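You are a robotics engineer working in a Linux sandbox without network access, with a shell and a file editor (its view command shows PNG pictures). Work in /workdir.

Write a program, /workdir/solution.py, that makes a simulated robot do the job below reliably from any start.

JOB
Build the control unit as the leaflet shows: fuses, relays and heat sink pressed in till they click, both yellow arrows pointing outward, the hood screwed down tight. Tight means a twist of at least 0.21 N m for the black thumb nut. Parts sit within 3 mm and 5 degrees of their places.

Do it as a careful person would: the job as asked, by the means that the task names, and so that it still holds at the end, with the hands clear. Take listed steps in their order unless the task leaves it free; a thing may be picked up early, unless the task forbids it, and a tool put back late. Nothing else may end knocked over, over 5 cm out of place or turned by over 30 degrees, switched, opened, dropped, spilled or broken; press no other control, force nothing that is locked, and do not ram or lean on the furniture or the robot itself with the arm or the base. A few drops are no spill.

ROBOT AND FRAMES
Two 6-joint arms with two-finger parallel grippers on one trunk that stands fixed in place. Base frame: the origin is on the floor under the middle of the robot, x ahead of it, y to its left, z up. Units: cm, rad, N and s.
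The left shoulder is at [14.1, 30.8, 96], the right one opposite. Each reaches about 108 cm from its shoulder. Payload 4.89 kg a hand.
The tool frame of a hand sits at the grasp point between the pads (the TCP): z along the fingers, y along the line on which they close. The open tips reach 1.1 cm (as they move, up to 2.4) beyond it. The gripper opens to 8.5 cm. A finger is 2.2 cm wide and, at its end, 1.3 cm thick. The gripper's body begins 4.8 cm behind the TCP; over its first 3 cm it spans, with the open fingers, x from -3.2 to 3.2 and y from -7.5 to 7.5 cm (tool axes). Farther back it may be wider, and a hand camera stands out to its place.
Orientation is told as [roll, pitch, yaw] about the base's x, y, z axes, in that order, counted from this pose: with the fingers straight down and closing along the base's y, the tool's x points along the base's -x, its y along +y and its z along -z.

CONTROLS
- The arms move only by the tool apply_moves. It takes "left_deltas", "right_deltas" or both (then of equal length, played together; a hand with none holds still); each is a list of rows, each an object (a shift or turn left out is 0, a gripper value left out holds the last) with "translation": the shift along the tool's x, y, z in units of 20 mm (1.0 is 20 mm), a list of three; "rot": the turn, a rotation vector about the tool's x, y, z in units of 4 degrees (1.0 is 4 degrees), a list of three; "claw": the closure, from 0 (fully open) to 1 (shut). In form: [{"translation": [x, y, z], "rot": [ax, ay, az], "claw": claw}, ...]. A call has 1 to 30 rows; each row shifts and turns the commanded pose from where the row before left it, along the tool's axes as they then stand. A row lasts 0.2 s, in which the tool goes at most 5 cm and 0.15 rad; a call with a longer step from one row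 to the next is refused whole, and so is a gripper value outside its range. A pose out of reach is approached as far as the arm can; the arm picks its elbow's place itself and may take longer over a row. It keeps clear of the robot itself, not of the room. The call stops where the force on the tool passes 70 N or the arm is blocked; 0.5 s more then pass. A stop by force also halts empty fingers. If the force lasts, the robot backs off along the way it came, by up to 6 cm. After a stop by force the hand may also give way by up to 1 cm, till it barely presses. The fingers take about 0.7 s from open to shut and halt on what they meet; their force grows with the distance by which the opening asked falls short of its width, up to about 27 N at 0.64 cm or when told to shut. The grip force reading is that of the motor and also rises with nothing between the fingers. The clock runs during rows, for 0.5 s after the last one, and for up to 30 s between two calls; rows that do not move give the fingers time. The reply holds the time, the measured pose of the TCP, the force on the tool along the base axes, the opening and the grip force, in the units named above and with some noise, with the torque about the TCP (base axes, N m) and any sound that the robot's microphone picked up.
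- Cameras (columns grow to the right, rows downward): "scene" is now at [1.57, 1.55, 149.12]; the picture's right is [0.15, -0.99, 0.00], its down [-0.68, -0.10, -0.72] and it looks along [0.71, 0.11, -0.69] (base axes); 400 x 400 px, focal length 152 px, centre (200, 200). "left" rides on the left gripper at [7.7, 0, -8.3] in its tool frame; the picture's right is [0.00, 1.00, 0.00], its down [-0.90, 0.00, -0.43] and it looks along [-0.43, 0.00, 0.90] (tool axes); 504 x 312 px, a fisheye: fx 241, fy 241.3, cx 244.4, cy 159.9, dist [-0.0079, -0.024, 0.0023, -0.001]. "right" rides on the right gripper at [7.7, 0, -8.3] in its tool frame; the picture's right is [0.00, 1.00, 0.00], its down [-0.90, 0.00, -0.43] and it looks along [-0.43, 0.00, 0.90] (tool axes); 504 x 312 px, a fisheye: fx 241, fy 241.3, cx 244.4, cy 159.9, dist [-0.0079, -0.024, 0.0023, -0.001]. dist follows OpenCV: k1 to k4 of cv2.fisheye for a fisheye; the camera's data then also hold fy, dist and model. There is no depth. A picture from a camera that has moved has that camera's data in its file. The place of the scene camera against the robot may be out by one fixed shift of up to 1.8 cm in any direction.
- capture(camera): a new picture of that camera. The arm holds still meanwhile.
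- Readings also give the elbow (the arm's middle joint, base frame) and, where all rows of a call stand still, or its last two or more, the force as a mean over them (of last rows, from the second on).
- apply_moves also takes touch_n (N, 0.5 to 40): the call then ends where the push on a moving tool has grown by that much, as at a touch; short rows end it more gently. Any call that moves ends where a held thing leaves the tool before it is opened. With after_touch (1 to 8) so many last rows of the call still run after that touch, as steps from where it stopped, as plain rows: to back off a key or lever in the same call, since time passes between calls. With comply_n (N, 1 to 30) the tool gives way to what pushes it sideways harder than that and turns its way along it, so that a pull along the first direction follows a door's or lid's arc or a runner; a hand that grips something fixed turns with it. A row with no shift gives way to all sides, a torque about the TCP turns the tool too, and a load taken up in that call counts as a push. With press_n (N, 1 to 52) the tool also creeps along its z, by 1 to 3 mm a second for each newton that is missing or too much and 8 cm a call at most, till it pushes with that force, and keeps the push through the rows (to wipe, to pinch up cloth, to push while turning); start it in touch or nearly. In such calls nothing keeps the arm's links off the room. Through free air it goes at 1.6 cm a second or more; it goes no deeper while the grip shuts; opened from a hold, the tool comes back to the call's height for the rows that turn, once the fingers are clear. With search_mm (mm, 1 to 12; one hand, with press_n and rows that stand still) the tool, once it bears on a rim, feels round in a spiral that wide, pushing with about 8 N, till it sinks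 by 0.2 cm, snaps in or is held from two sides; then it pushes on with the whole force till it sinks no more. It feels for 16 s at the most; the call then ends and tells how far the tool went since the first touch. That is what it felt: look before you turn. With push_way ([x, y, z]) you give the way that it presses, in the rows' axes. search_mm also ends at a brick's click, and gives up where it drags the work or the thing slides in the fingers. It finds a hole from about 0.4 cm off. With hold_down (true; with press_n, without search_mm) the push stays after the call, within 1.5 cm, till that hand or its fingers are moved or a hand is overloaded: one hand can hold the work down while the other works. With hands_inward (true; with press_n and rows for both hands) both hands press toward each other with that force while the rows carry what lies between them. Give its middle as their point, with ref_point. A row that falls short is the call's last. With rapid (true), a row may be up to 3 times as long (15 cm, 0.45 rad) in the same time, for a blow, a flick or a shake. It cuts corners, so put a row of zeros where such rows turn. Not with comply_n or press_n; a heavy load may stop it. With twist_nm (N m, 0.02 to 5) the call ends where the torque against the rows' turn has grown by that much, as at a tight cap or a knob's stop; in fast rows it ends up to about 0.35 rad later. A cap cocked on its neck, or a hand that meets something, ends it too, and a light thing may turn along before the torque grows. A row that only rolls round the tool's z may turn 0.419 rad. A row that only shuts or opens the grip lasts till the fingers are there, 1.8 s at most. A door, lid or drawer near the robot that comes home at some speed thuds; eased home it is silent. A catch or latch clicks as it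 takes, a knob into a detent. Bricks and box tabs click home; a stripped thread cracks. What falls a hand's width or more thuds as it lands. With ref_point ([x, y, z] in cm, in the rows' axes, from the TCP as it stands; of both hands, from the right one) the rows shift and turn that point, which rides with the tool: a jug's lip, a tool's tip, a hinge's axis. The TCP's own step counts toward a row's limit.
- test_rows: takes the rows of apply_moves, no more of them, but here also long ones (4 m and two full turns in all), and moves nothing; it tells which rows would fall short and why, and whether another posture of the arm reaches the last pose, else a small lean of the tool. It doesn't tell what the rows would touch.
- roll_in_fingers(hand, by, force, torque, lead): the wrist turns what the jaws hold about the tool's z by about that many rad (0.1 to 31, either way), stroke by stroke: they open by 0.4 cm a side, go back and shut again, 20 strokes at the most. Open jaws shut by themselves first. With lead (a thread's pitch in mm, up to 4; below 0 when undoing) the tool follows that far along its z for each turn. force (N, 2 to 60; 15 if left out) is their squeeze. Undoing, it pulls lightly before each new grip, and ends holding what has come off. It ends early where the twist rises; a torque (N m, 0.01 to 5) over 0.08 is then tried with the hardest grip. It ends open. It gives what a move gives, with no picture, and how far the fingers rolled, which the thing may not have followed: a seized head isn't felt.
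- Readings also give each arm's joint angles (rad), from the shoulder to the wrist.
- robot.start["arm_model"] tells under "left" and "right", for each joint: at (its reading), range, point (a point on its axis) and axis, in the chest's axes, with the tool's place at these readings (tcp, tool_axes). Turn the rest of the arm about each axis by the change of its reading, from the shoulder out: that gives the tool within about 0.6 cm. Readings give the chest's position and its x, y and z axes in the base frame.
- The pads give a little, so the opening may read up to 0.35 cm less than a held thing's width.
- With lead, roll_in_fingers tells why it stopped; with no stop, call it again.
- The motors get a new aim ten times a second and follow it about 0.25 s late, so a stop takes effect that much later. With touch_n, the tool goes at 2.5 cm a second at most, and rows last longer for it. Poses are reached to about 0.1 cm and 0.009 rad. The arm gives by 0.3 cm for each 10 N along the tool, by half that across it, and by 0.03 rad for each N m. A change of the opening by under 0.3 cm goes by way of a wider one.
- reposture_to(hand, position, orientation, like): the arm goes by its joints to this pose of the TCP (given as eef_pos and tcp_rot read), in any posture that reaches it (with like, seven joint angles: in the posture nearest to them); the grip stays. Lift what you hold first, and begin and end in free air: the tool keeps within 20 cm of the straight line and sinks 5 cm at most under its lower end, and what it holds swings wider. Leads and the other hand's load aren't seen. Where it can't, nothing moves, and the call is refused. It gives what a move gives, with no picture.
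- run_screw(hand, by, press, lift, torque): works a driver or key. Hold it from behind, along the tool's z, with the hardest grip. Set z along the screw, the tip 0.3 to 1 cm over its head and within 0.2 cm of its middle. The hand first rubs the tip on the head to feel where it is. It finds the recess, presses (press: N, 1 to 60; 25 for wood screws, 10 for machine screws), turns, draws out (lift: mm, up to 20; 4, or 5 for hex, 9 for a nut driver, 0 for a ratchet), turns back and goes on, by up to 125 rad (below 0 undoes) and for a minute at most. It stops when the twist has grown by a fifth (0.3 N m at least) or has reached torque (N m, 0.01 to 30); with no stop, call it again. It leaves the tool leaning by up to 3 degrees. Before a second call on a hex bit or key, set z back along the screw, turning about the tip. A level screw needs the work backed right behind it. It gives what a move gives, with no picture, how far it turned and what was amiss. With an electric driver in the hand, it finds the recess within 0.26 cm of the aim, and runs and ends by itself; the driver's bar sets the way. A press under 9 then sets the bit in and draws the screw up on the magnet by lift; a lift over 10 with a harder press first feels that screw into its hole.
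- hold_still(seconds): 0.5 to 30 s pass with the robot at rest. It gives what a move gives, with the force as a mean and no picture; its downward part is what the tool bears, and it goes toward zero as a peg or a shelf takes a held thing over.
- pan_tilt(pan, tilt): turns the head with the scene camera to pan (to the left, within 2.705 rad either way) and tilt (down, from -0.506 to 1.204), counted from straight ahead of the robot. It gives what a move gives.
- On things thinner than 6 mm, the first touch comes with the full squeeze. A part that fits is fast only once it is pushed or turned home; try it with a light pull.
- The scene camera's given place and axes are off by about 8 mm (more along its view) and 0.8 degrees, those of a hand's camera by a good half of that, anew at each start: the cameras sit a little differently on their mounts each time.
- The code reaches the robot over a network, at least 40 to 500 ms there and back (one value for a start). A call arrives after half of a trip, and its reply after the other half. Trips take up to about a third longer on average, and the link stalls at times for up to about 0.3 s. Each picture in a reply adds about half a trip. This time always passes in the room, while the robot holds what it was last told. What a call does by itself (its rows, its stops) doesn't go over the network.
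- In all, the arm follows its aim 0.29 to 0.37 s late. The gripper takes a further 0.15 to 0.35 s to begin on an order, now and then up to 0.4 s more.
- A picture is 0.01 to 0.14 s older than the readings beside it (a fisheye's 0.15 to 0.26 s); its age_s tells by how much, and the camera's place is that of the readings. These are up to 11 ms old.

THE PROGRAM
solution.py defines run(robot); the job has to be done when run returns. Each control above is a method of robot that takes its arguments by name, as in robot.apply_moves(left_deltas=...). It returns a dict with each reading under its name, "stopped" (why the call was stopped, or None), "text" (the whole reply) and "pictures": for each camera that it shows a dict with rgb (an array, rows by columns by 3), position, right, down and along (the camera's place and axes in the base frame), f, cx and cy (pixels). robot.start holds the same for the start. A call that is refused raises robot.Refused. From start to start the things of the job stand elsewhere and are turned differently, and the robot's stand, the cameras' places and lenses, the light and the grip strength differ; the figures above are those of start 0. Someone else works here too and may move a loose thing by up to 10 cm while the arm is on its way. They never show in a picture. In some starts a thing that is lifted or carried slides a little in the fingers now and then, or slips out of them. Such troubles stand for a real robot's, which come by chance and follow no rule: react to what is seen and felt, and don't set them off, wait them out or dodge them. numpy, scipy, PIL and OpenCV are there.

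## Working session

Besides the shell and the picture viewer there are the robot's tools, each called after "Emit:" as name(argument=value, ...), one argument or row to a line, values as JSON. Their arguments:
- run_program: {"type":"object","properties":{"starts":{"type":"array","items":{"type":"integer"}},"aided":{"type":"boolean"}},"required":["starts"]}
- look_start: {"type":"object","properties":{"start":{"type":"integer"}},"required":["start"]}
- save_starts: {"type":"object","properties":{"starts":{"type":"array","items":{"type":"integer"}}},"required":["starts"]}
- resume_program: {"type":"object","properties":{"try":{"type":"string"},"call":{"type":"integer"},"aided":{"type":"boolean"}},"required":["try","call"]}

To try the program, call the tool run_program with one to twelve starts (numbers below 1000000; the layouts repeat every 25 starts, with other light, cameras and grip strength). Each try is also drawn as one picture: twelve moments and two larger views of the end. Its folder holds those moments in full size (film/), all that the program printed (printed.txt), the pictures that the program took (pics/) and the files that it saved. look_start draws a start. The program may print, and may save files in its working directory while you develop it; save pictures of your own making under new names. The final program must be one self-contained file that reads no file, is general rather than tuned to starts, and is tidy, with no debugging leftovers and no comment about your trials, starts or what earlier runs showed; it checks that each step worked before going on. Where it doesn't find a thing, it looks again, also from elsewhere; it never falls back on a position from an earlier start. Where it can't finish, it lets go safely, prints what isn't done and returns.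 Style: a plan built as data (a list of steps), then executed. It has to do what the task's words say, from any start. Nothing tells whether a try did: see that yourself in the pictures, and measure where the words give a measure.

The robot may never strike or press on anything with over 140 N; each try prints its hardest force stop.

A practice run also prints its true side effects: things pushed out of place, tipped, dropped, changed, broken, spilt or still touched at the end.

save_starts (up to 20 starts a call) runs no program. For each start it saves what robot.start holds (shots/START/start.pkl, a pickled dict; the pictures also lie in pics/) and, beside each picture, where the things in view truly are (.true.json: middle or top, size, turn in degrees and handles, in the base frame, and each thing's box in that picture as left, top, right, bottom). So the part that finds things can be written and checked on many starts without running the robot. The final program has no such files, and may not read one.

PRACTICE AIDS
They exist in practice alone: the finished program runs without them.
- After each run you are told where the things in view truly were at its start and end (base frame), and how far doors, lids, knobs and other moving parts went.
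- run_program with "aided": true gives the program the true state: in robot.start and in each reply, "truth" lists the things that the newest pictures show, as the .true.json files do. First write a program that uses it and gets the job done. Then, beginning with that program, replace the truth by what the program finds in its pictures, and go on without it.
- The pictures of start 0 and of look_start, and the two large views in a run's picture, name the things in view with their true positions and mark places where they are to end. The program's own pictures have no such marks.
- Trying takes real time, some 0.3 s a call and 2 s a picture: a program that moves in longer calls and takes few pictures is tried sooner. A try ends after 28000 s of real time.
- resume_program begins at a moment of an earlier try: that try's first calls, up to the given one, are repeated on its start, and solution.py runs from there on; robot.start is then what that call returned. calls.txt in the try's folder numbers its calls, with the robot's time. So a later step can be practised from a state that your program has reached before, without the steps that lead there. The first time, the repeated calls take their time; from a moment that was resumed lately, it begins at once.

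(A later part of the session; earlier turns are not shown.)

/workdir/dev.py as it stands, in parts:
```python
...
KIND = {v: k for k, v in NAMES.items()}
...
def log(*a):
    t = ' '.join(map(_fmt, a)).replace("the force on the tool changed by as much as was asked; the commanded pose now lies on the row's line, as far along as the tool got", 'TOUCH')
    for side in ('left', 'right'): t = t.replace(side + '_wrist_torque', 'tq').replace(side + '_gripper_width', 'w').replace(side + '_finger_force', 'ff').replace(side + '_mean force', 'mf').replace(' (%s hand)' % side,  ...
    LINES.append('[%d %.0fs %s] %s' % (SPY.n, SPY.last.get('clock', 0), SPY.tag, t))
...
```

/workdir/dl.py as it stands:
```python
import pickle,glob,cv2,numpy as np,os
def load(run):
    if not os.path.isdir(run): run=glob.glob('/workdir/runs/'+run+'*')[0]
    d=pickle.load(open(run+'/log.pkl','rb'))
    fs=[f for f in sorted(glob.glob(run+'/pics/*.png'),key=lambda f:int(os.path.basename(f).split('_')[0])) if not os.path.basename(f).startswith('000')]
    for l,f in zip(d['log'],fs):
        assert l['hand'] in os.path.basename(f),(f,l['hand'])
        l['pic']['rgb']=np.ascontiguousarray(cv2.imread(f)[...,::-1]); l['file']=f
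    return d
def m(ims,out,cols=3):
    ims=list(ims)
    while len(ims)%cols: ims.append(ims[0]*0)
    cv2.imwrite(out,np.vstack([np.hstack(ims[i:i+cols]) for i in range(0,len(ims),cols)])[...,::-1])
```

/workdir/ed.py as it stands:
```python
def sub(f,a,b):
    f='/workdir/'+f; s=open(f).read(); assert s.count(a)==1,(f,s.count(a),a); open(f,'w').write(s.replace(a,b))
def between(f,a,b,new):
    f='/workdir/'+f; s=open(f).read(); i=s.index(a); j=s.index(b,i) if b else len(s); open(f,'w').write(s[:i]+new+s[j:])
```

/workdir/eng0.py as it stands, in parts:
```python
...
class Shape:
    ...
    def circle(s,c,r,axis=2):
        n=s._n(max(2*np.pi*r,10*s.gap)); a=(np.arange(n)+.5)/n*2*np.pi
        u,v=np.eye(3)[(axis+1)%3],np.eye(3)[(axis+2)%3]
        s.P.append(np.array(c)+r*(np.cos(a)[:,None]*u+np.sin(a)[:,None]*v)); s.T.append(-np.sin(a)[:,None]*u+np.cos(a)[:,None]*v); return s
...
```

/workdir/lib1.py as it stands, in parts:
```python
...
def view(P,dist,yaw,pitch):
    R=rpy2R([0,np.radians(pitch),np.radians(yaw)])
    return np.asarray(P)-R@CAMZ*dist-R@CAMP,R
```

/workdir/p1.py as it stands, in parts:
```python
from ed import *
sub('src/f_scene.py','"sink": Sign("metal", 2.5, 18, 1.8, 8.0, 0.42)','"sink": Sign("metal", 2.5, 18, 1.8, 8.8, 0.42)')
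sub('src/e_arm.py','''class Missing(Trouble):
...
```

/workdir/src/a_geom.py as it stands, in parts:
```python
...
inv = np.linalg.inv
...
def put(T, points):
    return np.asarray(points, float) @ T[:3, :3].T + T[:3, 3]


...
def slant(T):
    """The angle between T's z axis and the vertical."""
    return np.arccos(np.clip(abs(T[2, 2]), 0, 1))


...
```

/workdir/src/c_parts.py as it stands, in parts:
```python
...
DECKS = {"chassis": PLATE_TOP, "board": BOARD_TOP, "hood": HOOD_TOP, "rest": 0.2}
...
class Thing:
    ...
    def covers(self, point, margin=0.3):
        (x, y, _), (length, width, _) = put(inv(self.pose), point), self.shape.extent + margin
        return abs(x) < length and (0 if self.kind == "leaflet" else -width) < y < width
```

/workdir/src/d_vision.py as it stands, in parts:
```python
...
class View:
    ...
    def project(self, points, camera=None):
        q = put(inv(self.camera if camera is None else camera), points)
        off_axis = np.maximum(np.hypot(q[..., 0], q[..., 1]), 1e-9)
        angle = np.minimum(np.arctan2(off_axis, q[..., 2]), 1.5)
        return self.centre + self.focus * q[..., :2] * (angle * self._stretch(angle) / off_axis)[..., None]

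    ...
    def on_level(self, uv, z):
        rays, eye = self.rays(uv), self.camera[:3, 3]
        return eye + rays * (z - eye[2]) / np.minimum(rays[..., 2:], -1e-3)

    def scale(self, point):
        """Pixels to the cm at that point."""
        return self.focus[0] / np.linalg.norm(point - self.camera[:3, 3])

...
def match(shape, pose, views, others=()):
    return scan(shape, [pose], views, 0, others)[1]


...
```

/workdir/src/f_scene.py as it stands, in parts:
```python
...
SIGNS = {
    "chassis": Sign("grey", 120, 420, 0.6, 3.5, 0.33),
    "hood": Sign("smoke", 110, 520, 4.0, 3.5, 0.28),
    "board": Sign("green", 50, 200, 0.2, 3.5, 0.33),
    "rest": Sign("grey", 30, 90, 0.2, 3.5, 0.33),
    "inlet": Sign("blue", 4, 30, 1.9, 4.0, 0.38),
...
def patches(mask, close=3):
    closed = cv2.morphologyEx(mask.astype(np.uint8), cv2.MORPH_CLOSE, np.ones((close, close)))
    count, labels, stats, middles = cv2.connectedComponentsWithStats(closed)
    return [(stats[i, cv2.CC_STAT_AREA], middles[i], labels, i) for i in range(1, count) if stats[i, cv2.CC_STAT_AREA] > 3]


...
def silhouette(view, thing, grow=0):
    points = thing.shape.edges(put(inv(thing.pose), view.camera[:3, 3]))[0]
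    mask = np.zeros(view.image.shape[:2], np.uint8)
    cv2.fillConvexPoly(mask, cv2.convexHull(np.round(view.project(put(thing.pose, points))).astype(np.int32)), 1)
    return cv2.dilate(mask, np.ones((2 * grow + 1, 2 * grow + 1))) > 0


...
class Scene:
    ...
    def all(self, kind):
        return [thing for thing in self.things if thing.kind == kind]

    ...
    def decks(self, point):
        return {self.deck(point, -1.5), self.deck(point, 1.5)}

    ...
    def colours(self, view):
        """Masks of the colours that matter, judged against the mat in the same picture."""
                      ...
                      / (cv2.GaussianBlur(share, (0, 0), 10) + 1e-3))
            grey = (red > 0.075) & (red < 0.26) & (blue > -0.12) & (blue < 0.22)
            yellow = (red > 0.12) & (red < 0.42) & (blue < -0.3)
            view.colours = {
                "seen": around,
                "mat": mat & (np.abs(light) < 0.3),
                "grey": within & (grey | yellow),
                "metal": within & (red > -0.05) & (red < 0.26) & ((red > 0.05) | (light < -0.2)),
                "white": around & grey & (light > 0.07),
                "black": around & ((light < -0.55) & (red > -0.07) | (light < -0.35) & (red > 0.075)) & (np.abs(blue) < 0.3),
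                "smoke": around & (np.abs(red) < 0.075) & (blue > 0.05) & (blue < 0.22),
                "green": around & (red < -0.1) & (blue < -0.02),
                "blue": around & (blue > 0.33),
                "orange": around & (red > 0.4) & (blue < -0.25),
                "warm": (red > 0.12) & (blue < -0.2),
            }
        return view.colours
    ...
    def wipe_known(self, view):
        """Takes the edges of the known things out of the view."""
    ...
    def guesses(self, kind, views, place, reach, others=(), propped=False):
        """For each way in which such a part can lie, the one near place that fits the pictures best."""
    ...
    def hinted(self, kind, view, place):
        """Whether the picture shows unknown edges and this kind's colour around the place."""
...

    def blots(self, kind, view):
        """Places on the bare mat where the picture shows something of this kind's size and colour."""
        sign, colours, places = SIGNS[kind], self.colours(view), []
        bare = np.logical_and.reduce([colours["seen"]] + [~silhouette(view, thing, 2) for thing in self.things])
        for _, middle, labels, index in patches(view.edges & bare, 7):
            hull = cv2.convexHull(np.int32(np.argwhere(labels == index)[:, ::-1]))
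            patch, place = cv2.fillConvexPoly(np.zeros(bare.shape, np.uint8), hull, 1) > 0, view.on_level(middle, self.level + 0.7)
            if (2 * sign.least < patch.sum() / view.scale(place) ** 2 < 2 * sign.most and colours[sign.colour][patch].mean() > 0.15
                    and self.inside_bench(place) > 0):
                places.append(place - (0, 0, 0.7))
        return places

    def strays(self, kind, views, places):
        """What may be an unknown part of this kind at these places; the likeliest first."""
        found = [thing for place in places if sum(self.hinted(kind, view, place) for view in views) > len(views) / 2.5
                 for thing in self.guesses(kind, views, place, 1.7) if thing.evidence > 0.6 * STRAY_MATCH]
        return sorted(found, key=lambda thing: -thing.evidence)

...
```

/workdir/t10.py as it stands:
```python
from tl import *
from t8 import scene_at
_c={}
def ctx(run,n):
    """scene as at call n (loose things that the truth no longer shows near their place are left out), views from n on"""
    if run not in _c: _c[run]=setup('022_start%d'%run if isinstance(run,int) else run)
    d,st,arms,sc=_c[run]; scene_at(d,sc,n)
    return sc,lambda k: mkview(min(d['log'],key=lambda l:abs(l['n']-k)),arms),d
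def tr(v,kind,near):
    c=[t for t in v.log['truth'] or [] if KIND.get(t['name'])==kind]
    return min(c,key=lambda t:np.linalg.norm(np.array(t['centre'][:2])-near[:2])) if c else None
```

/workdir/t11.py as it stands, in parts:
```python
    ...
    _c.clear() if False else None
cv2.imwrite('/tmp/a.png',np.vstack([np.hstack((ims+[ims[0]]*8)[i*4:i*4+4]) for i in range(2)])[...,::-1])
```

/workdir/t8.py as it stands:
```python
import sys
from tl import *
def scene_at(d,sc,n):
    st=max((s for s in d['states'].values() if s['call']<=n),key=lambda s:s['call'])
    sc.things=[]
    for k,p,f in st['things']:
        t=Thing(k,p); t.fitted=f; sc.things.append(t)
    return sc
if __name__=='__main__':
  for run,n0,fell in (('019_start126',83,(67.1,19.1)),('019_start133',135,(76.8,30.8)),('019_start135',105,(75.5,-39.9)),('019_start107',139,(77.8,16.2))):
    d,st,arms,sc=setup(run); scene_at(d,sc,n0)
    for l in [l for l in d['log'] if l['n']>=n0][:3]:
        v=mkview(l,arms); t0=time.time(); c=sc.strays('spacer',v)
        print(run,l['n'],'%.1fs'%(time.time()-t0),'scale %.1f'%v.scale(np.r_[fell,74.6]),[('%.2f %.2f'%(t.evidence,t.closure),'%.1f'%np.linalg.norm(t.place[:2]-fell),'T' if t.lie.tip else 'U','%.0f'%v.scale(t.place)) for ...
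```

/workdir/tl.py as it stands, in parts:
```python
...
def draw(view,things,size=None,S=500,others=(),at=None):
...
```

```bash
cd /workdir; for r in runs/01[3-9]* runs/02*; do [ -f $r/printed.txt ] && grep -o "TROUBLE([a-zA-Z]* *[a-z]* *[a-z ]*)[^|]*" $r/printed.txt | grep -v "^$" | cut -c1-170 | sed "s|^|${r#runs/} |"; done | head -80
```

```text
014_start100 TROUBLE(the fingers did not close on the fuse) t0.42 p0.32 p0.28 p0.27 probe WIDE WIDE TROUBLE(the board is not where it was) CRASH own(arm, step)
014_start101 TROUBLE(the fingers did not close on the fuse) TROUBLE(the fuse has slipped out) fell [-7.9  8.9  0.5] tilt 131 TROUBLE(stopped in row 6 (left hand): the force on the too
014_start101 TROUBLE(the board is not where it was) TROUBLE(stopped in row 6 (left hand): the force on the too) TROUBLE(stopped in row 6 (left hand): the force on the too) WIDE TROUBL
014_start102 TROUBLE(the board is not where it was) WIDE TROUBLE(the board is not where it was) TROUBLE(stopped in row 6 (right hand): the force on the to) TROUBLE(stopped in row 6 (r
014_start103 TROUBLE(the board is not where it was) TROUBLE(stopped in row 3 (left hand): the force on the too) TROUBLE(stopped in row 5 (left hand): the force on the too) TROUBLE(sto
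014_start104 TROUBLE(the board is not where it was) CRASH own(arm, step)
014_start105 TROUBLE(the board is not where it was) CRASH own(arm, step)
014_start106 TROUBLE(there is no room to put the fuse down) CRASH own(arm, step)
014_start107 TROUBLE(the spacer has slipped out) fell [-4.9 -8.8  0.6] tilt 0 t0.07 
014_start107 TROUBLE(the board is not where it was) TROUBLE(stopped in row 3 (left hand): the force on the too) TROUBLE(stopped in row 3 (left hand): the force on the too) TROUBLE(sto
014_start108 TROUBLE(the spacer is not where it was) t0.09 
014_start108 TROUBLE(the fingers did not close on the fuse) TROUBLE(there is no room to put the fuse down) CRASH own(arm, step)
014_start109 TROUBLE(the spacer is not where it was) TROUBLE(the spacer is not where it was) t2.18 p2.08 p1.57 probe t2.01 p0.06 
014_start109 TROUBLE(the chassis is not where it was) WIDE TROUBLE(the chassis is not where it was) WIDE TROUBLE(the chassis is not where it was) WIDE TROUBLE(the chassis is not where
014_start110 TROUBLE(the board is not where it was) WIDE TROUBLE(the board is not where it was) WIDE TROUBLE(the board is not where it was) WIDE TROUBLE(the board is not where it was)
014_start111 TROUBLE(the chassis is not where it was) WIDE TROUBLE(the chassis is not where it was) WIDE TROUBLE(the chassis is not where it was) WIDE TROUBLE(the chassis is not where
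015_start13 TROUBLE(the chassis is not where it was) CRASH own(arm, step)
015_start4 TROUBLE(the chassis is not where it was) WIDE TROUBLE(the chassis is not where it was) WIDE TROUBLE(the chassis is not where it was) WIDE TROUBLE(the chassis is not where
016_start13 TROUBLE(the fingers did not close on the nut) TROUBLE(the nut is not where it was) t1.26 r1.17 r1.14 r1.14 r1.42 
017_start113 TROUBLE(the fan is not where it was) t0.06 
017_start114 TROUBLE(the nut has slipped out) fell [34.8 -2.2  0.8] tilt 0 t1.33 p0.74 r38.1 
017_start115 TROUBLE(the fan is not where it was) t1.09 p0.06 
017_start117 TROUBLE(the sink is not where it was) TROUBLE(the sink is not where it was) TROUBLE(the sink is not where it was) snap t0.37 
017_start119 TROUBLE(the spacer is not where it was) TROUBLE(the spacer is not where it was) t0.08 
017_start119 TROUBLE(the chassis is not where it was) TROUBLE(no hood is in sight) TROUBLE(no hood is in sight) TROUBLE(no hood is in sight) CRASH  1388, in take
017_start120 TROUBLE(the chassis is not where it was) TROUBLE(no hood is in sight) TROUBLE(no hood is in sight) TROUBLE(no hood is in sight) CRASH  1388, in take
017_start122 TROUBLE(the sink is not where it was) snap t0.30 
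017_start122 TROUBLE(the fan is not where it was) TROUBLE(the fan is not where it was) t0.06 
017_start123 TROUBLE(the spacer is out of reach) TROUBLE(the spacer is out of reach) TROUBLE(the spacer is out of reach) TROUBLE(the spacer is out of reach) CRASH .carry_out(step)
019_start101 TROUBLE(the hood has slipped out) fell [26.3 23.8  4.7] tilt 0 TROUBLE(the hood has slipped out) fell [20.4 20.5  4.7] tilt 0 t1.88 p0.52 p0.51 probe SLID0.35 t0.19 
019_start107 TROUBLE(the spacer has slipped out) fell [4.8 3.1 1.3] tilt 0 down t2.09 p1.53 p0.07 
019_start107 TROUBLE(no spacer is in sight) TROUBLE(no spacer is in sight) TROUBLE(no spacer is in sight) TROUBLE(no spacer is in sight) TROUBLE(no spacer is in sight) TROUBLE(no spac
019_start123 TROUBLE(the fingers met something above the fuse) TROUBLE(the fuse is not where it was) TROUBLE(the fuse is not where it was) TROUBLE(the fuse is not where it was) TROUBL
019_start126 TROUBLE(the spacer has slipped out) fell [ 1.9 -7.6  0.5] tilt 90 t2.19 p2.17 p2.15 probe t2.21 p2.20 p2.20 probe t2.16 p2.15 p1.83 probe t2.19 p2.18 p2.17 probe t2.17 p2
019_start127 TROUBLE(the relay is not where it was) down t0.65 p0.62 p0.60 p0.58 p0.47 probe snap t0.04 
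019_start133 TROUBLE(the spacer is not where it was) t0.08 
019_start133 TROUBLE(the spacer has slipped out) fell [0.3 2.  1.3] tilt 90 t0.07 
019_start133 TROUBLE(no spacer is in sight) TROUBLE(no spacer is in sight) TROUBLE(no spacer is in sight) TROUBLE(no spacer is in sight) TROUBLE(no spacer is in sight) TROUBLE(no spac
019_start135 TROUBLE(the spacer has slipped out) fell [2.7 0.5 1.2] tilt 0 down t0.06 
019_start135 TROUBLE(no spacer is in sight) TROUBLE(no spacer is in sight) TROUBLE(no spacer is in sight) TROUBLE(no spacer is in sight) TROUBLE(no spacer is in sight) TROUBLE(no spac
019_start136 TROUBLE(the spacer is not where it was) t0.02 
019_start136 TROUBLE(the fingers met something above the fuse) TROUBLE(the fuse is not where it was) TROUBLE(the fuse is not where it was) TROUBLE(the fuse is not where it was) touch1
020_start100 TROUBLE(DROP spacer) EXAM() EXAM() EXAM() EXAM() EXAM() EXAM() EXAM() EXAM() fell [-6.  -3.9  4.2] tilt 0 t0.03 
020_start100 TROUBLE(DROP spacer) fell [-16.6  17.6   0.6] tilt 90 EXAM(0.35/1.6/0.34) touch0.18 TROUBLE(fingers did not close on spacer) EXAM(0.36/1.6/0.00) RIGHT0.79 down EXAM(0.55/
020_start100 TROUBLE(DROP spacer) fell [-17.1  15.5   0.6] tilt 90 EXAM(0.33/1.6/0.00) RIGHT-0.91 down EXAM(0.55/0.0/0.00) t0.08 
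020_start100 TROUBLE(no spacer is in sight)
020_start102 TROUBLE(DROP spacer) fell [-7.9  3.6  1.2] tilt 90 EXAM(0.38/1.6/0.00) down EXAM(0.37/1.6/0.00) RIGHT-0.91 down EXAM(0.56/0.0/0.00) t1.02 p0.06 
020_start102 TROUBLE(DROP spacer) fell [29.1 -1.8  0.5] tilt 90 EXAM(0.39/1.6/0.00) RIGHT0.79 down EXAM(0.58/0.0/0.00) t0.08 
020_start102 TROUBLE(DROP spacer) fell [-2.3 12.   0.5] tilt 90 EXAM(0.39/1.6/0.33) TROUBLE(fingers did not close on spacer) EXAM(0.33/1.6/0.00) RIGHT0.79 down EXAM(0.55/0.0/0.00) t2.
020_start102 TROUBLE(DROP spacer) fell [-33.4   4.8   0.5] tilt 90 EXAM(0.42/1.6/0.33) TROUBLE(fingers did not close on spacer) EXAM() EXAM(0.33/1.6/0.00) RIGHT-0.91 down EXAM(0.60/0.
020_start103 TROUBLE(DROP spacer) fell [ -5.5 -14.2   0.6] tilt 0 EXAM(0.58/0.0/0.00) t0.09 
020_start103 TROUBLE(DROP spacer) fell [17.9  0.2  0.6] tilt 90 EXAM(0.30/1.6/0.00) RIGHT-0.91 down EXAM(0.58/0.0/0.00) t0.08 
020_start103 TROUBLE(DROP spacer) fell [-5.2 -2.5  1.3] tilt 90 EXAM() EXAM() EXAM() EXAM() EXAM() EXAM() t0.09 
020_start103 TROUBLE(fingers met something above spac) EXAM() EXAM() EXAM() EXAM() EXAM(0.31/1.6/0.18) touch0.83 TROUBLE(fingers met something above spac) EXAM(0.35/1.6/0.15) touch0.7
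020_start114 TROUBLE(DROP spacer) fell [-6.9 -0.8  1.1] tilt 90 EXAM(0.33/1.6/0.00) RIGHT-1.05 down EXAM(0.55/0.0/0.00) t0.08 
020_start114 TROUBLE(DROP spacer) fell [10.7  5.9  1.1] tilt 90 EXAM(0.29/1.6/0.00) RIGHT-0.91 down EXAM(0.52/0.0/0.00) t2.03 p0.06 
020_start114 TROUBLE(DROP spacer) EXAM() EXAM() EXAM() EXAM() EXAM() EXAM() EXAM() t0.07 
020_start114 TROUBLE(DROP spacer) EXAM() EXAM(0.35/1.6/0.00) RIGHT-0.91 down EXAM(0.51/0.0/0.00) fell [-6.1  4.1  3.8] tilt 0 t0.06 
022_start103 TROUBLE(DROP spacer) fell [ -1.9 -11.9   0.6] tilt 0 t0.07 
022_start103 TROUBLE(DROP spacer) fell [16.4 -4.9  0.6] tilt 90 t1.29 p0.08 
022_start103 TROUBLE(DROP spacer) fell [ 10.2  -6.9 -73.4] tilt 90 SWEEP SWEEP t0.06 
022_start103 TROUBLE(no spacer is in sight)
022_start104 TROUBLE(DROP spacer) fell [-5.7 -3.9  4.1] tilt 0 t0.05 
022_start104 TROUBLE(DROP spacer) fell [ 23.9 -14.    0.6] tilt 90 down t2.06 p0.51 p0.07 
022_start104 TROUBLE(DROP spacer) fell [10.  -1.8  1.3] tilt 90 SWEEP EXAM() SWEEP TROUBLE(no spacer is in sight)
022_start105 TROUBLE(DROP inlet) fell [19.3 -0.9  1.6] tilt 180 EXAM(0.59/3.1/0.00) RIGHT-0.91 down EXAM(0.65/1.6/0.00) RIGHT-0.91 down EXAM(0.70/0.0/0.00) t0.85 p0.07 
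022_start105 TROUBLE(DROP nut) fell [24.  -2.9  1.4] tilt 90 EXAM(0.44/1.6/0.00) RIGHT-0.91 down EXAM(0.60/0.0/0.00) t0.73 r38.0 
022_start105 TROUBLE(DROP nut) fell [20.8 -2.4  1.2] tilt 46 EXAM(0.60/0.8/0.00) RIGHT0.41 down EXAM(0.58/0.0/0.00) t1.37 p1.37 p1.36 probe t1.26 p0.70 r38.0
022_start106 TROUBLE(DROP fan) fell [4.8 8.1 2.9] tilt 81 EXAM(0.52/3.1/0.17) down EXAM(0.66/3.1/0.00) RIGHT-1.05 down SWEEP EXAM(0.58/1.6/0.00) down EXAM(0.48/1.6/0.00) down EXAM(0.4
022_start106 TROUBLE(DROP hood) fell [39.4 12.7  4.7] tilt 0 t0.45 p0.15 
022_start106 TROUBLE(DROP nut) t0.68 WALL-LIMIT
022_start107 TROUBLE(no sink is in sight)
022_start108 TROUBLE(DROP board) fell [0.1 0.  3.3] tilt 0 TROUBLE(no board is in sight)
022_start109 TROUBLE(DROP fuse) fell [2.1 4.  3. ] tilt 135 t0.38 p0.27 snap p-0.07 
022_start109 TROUBLE(no fuse is in sight)
022_start135 TROUBLE(spacer has slipped out) fell [-1.2  5.5  1.2] tilt 0 EXAM(0.48/0.0/0.00) t-0.01 
022_start135 TROUBLE(board is not where it was) SLID0.35 t0.24 
022_start135 TROUBLE(nut has slipped out) fell [17.2 -7.3  0.8] tilt 0 EXAM(0.63/0.0/0.00) t0.69 r38.2
```

```bash
cd /workdir; cat > p2.py <<'E'
from ed import *
between('src/f_scene.py','    def blots(self','    def strays(self','''    def blots(self, kind, view):
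        """Places where the picture shows a patch of this kind's colour and size that no known thing explains."""
        sign, places = SIGNS[kind], []
        free = self.colours(view)[sign.colour].copy()
        for thing in self.things:
            if thing.kind not in DECKS:
                free &= ~silhouette(view, thing, 2)
        for area, middle, _, _ in patches(free):
            for deck in {self.level} | {thing.place[2] + DECKS[thing.kind] for thing in self.things if thing.kind in DECKS}:
                place = view.on_level(middle, deck + sign.height) - (0, 0, sign.height)
                if deck in self.decks(place) and sign.least < area / view.scale(place) ** 2 < 1.5 * sign.most:
                    places.append(place)
        return places

''')
sub('src/f_scene.py','"white": around & grey & (light > 0.07),','"white": around & (grey & (light > 0.07) | (view.image.min(2) > 235)),')
E
python p2.py
cat > t12.py <<'E'
from t10 import *
CASES=[(103,(78,80,82),'spacer',(62.8,27.9,74)),(103,(125,127,129),'spacer',(69.8,9.6,74)),(103,(173,175,177),'spacer',(69.8,9.6,74)),(104,(484,486,488),'spacer',(72.9,21.1,75.3)),(104,(147,149,151),'spacer',(60.8,7.1,74)),(109,(201,203,205),'fuse',(84.6,-30,77.1))]
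ims=[]
for run,ns,kind,at in CASES:
    sc,V,d=ctx(run,ns[0]); at=np.array(at,float); vs=[V(n) for n in ns]
    sc.things=[t for t in sc.things if not (t.kind==kind and not t.fitted and not any(KIND.get(u['name'])==kind and np.linalg.norm(u['centre'][:2]-t.place[:2])<1 for v in vs for u in v.log['truth'] or []))]
    for v in vs:
        t0=time.time(); sc.wipe_known(v); b=sc.blots(kind,v)
        print(run,v.log['n'],len(b),'hinted',sum(sc.hinted(kind,v,p) for p in b),'nearest %.1f'%min([np.linalg.norm(p[:2]-at[:2]) for p in b]+[99]),'%.1fs'%(time.time()-t0),[tuple(put(inv(sc.all('chassis')[0].pose),p).round().astype(int).tolist()) for p in b][:14])
        im=v.data['rgb'].copy(); im[sc.colours(v)[SIGNS[kind].colour]]=(255,0,255)
        for p in b: cv2.circle(im,tuple(v.project(p+(0,0,1)).astype(int).tolist()),9,(255,255,0),1)
        cv2.circle(im,tuple(v.project(at+(0,0,0.5)).astype(int).tolist()),16,(255,0,0),1)
        ims.append(im)
cv2.imwrite('/tmp/a.png',np.vstack([np.hstack(ims[i*3:i*3+3]) for i in (1,3,5)])[...,::-1])
E
timeout 500 python t12.py
```

```text
103 78 6 hinted 6 nearest 0.1 0.3s [(-6, -17, 0), (-6, -15, 0), (-3, -14, 0), (-2, -12, 0), (-10, -1, 1), (-10, 0, 0)]
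103 80 4 hinted 4 nearest 0.1 0.2s [(-2, -12, 0), (-10, -4, 1), (-10, -3, 0), (-14, -5, 0)]
103 82 3 hinted 3 nearest 0.2 0.2s [(-10, 0, 1), (-10, 0, 0), (-2, -12, 0)]
103 125 4 hinted 4 nearest 0.1 0.3s [(16, -5, 0), (10, 0, 1), (11, 4, 1), (11, 4, 0)]
103 127 4 hinted 4 nearest 0.1 0.2s [(16, -5, 0), (10, 0, 1), (11, 4, 1), (11, 4, 0)]
103 129 2 hinted 2 nearest 0.1 0.2s [(16, -5, 0), (17, -15, 0)]
103 173 5 hinted 5 nearest 0.2 0.2s [(17, -5, 0), (11, -5, 1), (11, -5, 0), (-2, -12, 0), (10, -1, 1)]
103 175 5 hinted 5 nearest 0.1 0.2s [(17, -5, 0), (11, 4, 1), (11, 4, 0), (10, -2, 1), (10, -2, 0)]
103 177 4 hinted 4 nearest 0.1 0.2s [(10, -1, 1), (10, -1, 0), (17, -5, 0), (8, 13, 0)]
104 484 6 hinted 6 nearest 0.1 0.3s [(10, -2, 1), (10, -1, 0), (10, 0, 1), (-2, 4, 1), (11, 4, 1), (11, 4, 0)]
104 486 8 hinted 8 nearest 1.3 0.3s [(10, -1, 1), (10, 0, 0), (11, 4, 1), (11, 5, 0), (-4, -6, 0), (3, 0, 1), (4, 5, 1), (4, 5, 0)]
104 488 5 hinted 5 nearest 0.1 0.2s [(9, 1, 1), (10, -2, 1), (10, -2, 0), (29, 16, 0), (13, -14, 0)]
104 147 3 hinted 3 nearest 0.5 0.2s [(1, -16, 0), (17, -15, 0), (24, -14, 0)]
104 149 3 hinted 3 nearest 0.4 0.2s [(24, -14, 0), (12, -6, 1), (11, -5, 0)]
104 151 5 hinted 5 nearest 0.2 0.3s [(10, -1, 1), (10, -1, 0), (11, 4, 1), (11, 4, 0), (24, -14, 0)]
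109 201 6 hinted 6 nearest 0.2 0.4s [(-4, -15, 0), (-5, -2, 2), (-5, 1, 2), (2, -1, 2), (3, 5, 0), (2, 4, 2)]
109 203 8 hinted 8 nearest 0.1 0.4s [(8, -15, 0), (10, 0, 1), (-6, -1, 1), (-5, -1, 2), (1, 5, 0), (2, 4, 2), (-7, 2, 1), (-6, 1, 2)]
109 205 10 hinted 8 nearest 0.1 0.3s [(-10, 0, 1), (-10, 0, 0), (-10, -4, 1), (-10, -4, 0), (-17, -14, 0), (2, 4, 1), (2, 4, 2), (9, 1, 1), (8, 1, 2), (8, -14, 0)]
```

View /tmp/a.png

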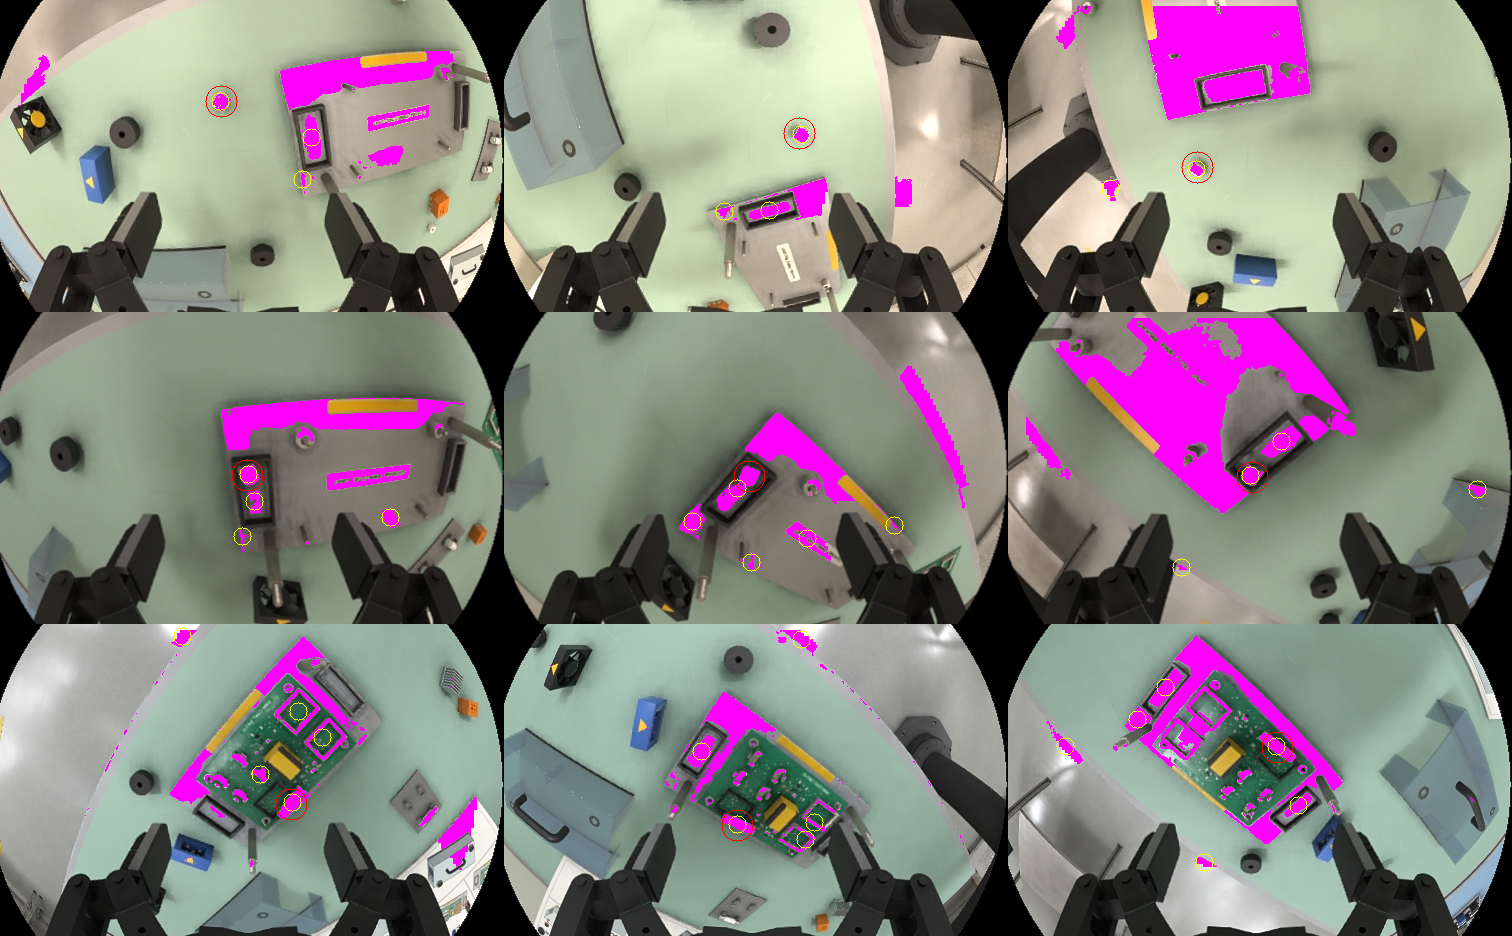

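```bash
cd /workdir; cat > t13.py <<'E'
from t10 import *
import tl
CASES=[(103,(78,80,82),'spacer',(62.8,27.9,74)),(103,(125,127,129),'spacer',(69.8,9.6,74)),(103,(173,175,177),'spacer',(69.8,9.6,74)),(104,(484,486,488),'spacer',(72.9,21.1,75.3)),(104,(147,149,151),'spacer',(60.8,7.1,74)),(109,(201,203,205),'fuse',(84.6,-30,77.1))]
def case(run,ns,kind,at):
    sc,V,d=ctx(run,ns[0]); vs=[V(n) for n in ns]
    sc.things=[t for t in sc.things if not (t.kind==kind and not t.fitted and not any(KIND.get(u['name'])==kind and np.linalg.norm(u['centre'][:2]-t.place[:2])<1 for v in vs for u in v.log['truth'] or []))]
    return sc,[sc.wipe_known(v) for v in vs],kind,np.array(at,float)
if __name__=='__main__':
  ims=[]
  for c in CASES:
    sc,vs,kind,at=case(*c); t0=time.time()
    b=[p for v in vs for p in sc.blots(kind,v)]
    s=sc.strays(kind,vs,b); t1=time.time()
    print(c[:2],len(b),'%.1fs'%(t1-t0),['%.2f %s d%.1f'%(t.evidence,'T' if t.lie.tip else 'U',np.linalg.norm(t.place[:2]-at[:2])) for t in s[:7]])
    others=[t for t in sc.things if t.covers(at,4)]; res=[]
    for z in sc.decks(at):
        for lift,pr in ((0,False),(0.3,True),(0.8,True),(1.3,True)):
            for t in sc.guesses(kind,vs,(*at[:2],z+lift),1.2,others,pr):
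                res.append(t); print('    z%.1f %s %s ev %.2f m %.2f slant %.2f %s'%(z,lift,'T' if t.lie.tip else 'U',t.evidence,match(t.shape,t.pose,vs,others),slant(t.pose),t.place.round(2))) if t.evidence>0.17 else 0
    best=max(res,key=lambda t:t.evidence); print('   true',tr(vs[0],kind,at)['centre'],'%.1fs'%(time.time()-t1))
    ims.append(np.vstack([draw(v,[best],S=250,size=best.shape.extent.max()*v.scale(at)+14) for v in vs]))
  cv2.imwrite('/tmp/a.png',np.hstack(ims)[...,::-1])
E
timeout 560 python t13.py
```

```text
(103, (78, 80, 82)) 13 3.0s ['0.56 U d0.0', '0.56 U d0.0', '0.56 U d0.0', '0.27 T d0.0', '0.26 T d0.1', '0.26 T d0.0']
    z74.0 0 U ev 0.56 m 0.57 slant 0.00 [62.76 27.92 74.05]
    z74.0 0 T ev 0.27 m 0.32 slant 0.00 [62.79 27.92 74.05]
    z74.0 0.3 U ev 0.57 m 0.59 slant 0.03 [62.8  27.92 74.09]
    z74.0 0.8 T ev 0.20 m 0.25 slant 0.17 [62.87 27.94 75.11]
    z74.0 1.3 U ev 0.28 m 0.36 slant 0.21 [62.77 27.93 75.19]
    z74.0 1.3 T ev 0.22 m 0.30 slant 0.02 [62.71 28.   75.34]
   true [62.8, 27.9, 74.6] 1.2s
(103, (125, 127, 129)) 10 2.3s ['0.34 T d0.0', '0.24 U d0.0', '0.24 U d0.0', '0.24 U d0.0', '0.20 T d0.1', '0.20 T d0.1']
    z74.0 0 U ev 0.24 m 0.28 slant 0.00 [69.8   9.58 74.05]
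    z74.0 0 T ev 0.21 m 0.37 slant 0.00 [69.81  9.54 74.05]
    z74.0 0.3 U ev 0.22 m 0.29 slant 0.19 [69.89  9.53 74.22]
    z74.0 0.3 T ev 0.29 m 0.37 slant 0.15 [69.79  9.62 74.53]
    z74.0 0.8 U ev 0.21 m 0.28 slant 0.26 [69.81  9.51 74.75]
    z74.0 0.8 T ev 0.29 m 0.41 slant 0.18 [69.8   9.63 74.54]
    z74.0 1.3 T ev 0.21 m 0.30 slant 0.06 [69.59  9.68 75.17]
   true [69.8, 9.6, 74.6] 1.3s
(103, (173, 175, 177)) 14 5.1s ['0.38 T d0.1', '0.37 T d0.1', '0.37 T d0.1', '0.26 U d0.1', '0.26 U d0.1', '0.26 U d0.1']
    z74.0 0 U ev 0.26 m 0.31 slant 0.00 [69.77  9.48 74.05]
    z74.0 0 T ev 0.38 m 0.48 slant 0.00 [69.8   9.49 74.05]
    z74.0 0.3 U ev 0.25 m 0.30 slant 0.14 [69.82  9.37 74.11]
    z74.0 0.3 T ev 0.31 m 0.42 slant 0.04 [69.8   9.49 74.44]
    z74.0 0.8 T ev 0.29 m 0.40 slant 0.05 [69.77  9.49 74.61]
   true [69.8, 9.6, 74.6] 1.4s
(104, (484, 486, 488)) 19 8.1s ['0.18 T d0.2']
    z74.0 0.3 T ev 0.18 m 0.29 slant 0.08 [72.98 21.16 74.66]
    z74.6 0 T ev 0.19 m 0.30 slant 0.00 [72.93 21.14 74.63]
   true [72.9, 21.1, 75.3] 3.5s
(104, (147, 149, 151)) 11 2.3s ['0.36 T d0.1', '0.35 T d0.0', '0.34 T d0.1', '0.28 U d0.1', '0.28 U d0.1', '0.27 U d0.2']
    z74.0 0 U ev 0.28 m 0.32 slant 0.00 [60.81  7.19 74.  ]
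    z74.0 0 T ev 0.34 m 0.47 slant 0.00 [60.84  7.19 74.  ]
    z74.0 0.3 U ev 0.26 m 0.32 slant 0.23 [60.7   7.09 74.11]
    z74.0 0.3 T ev 0.22 m 0.39 slant 0.13 [60.82  7.14 74.45]
    z74.0 0.8 U ev 0.26 m 0.31 slant 0.17 [60.71  7.12 74.21]
    z74.0 0.8 T ev 0.23 m 0.40 slant 0.14 [60.83  7.13 74.44]
   true [60.8, 7.1, 74.6] 1.3s
(109, (201, 203, 205)) 24 5.1s []
   true [84.6, -30.0, 77.1] 3.2s
```

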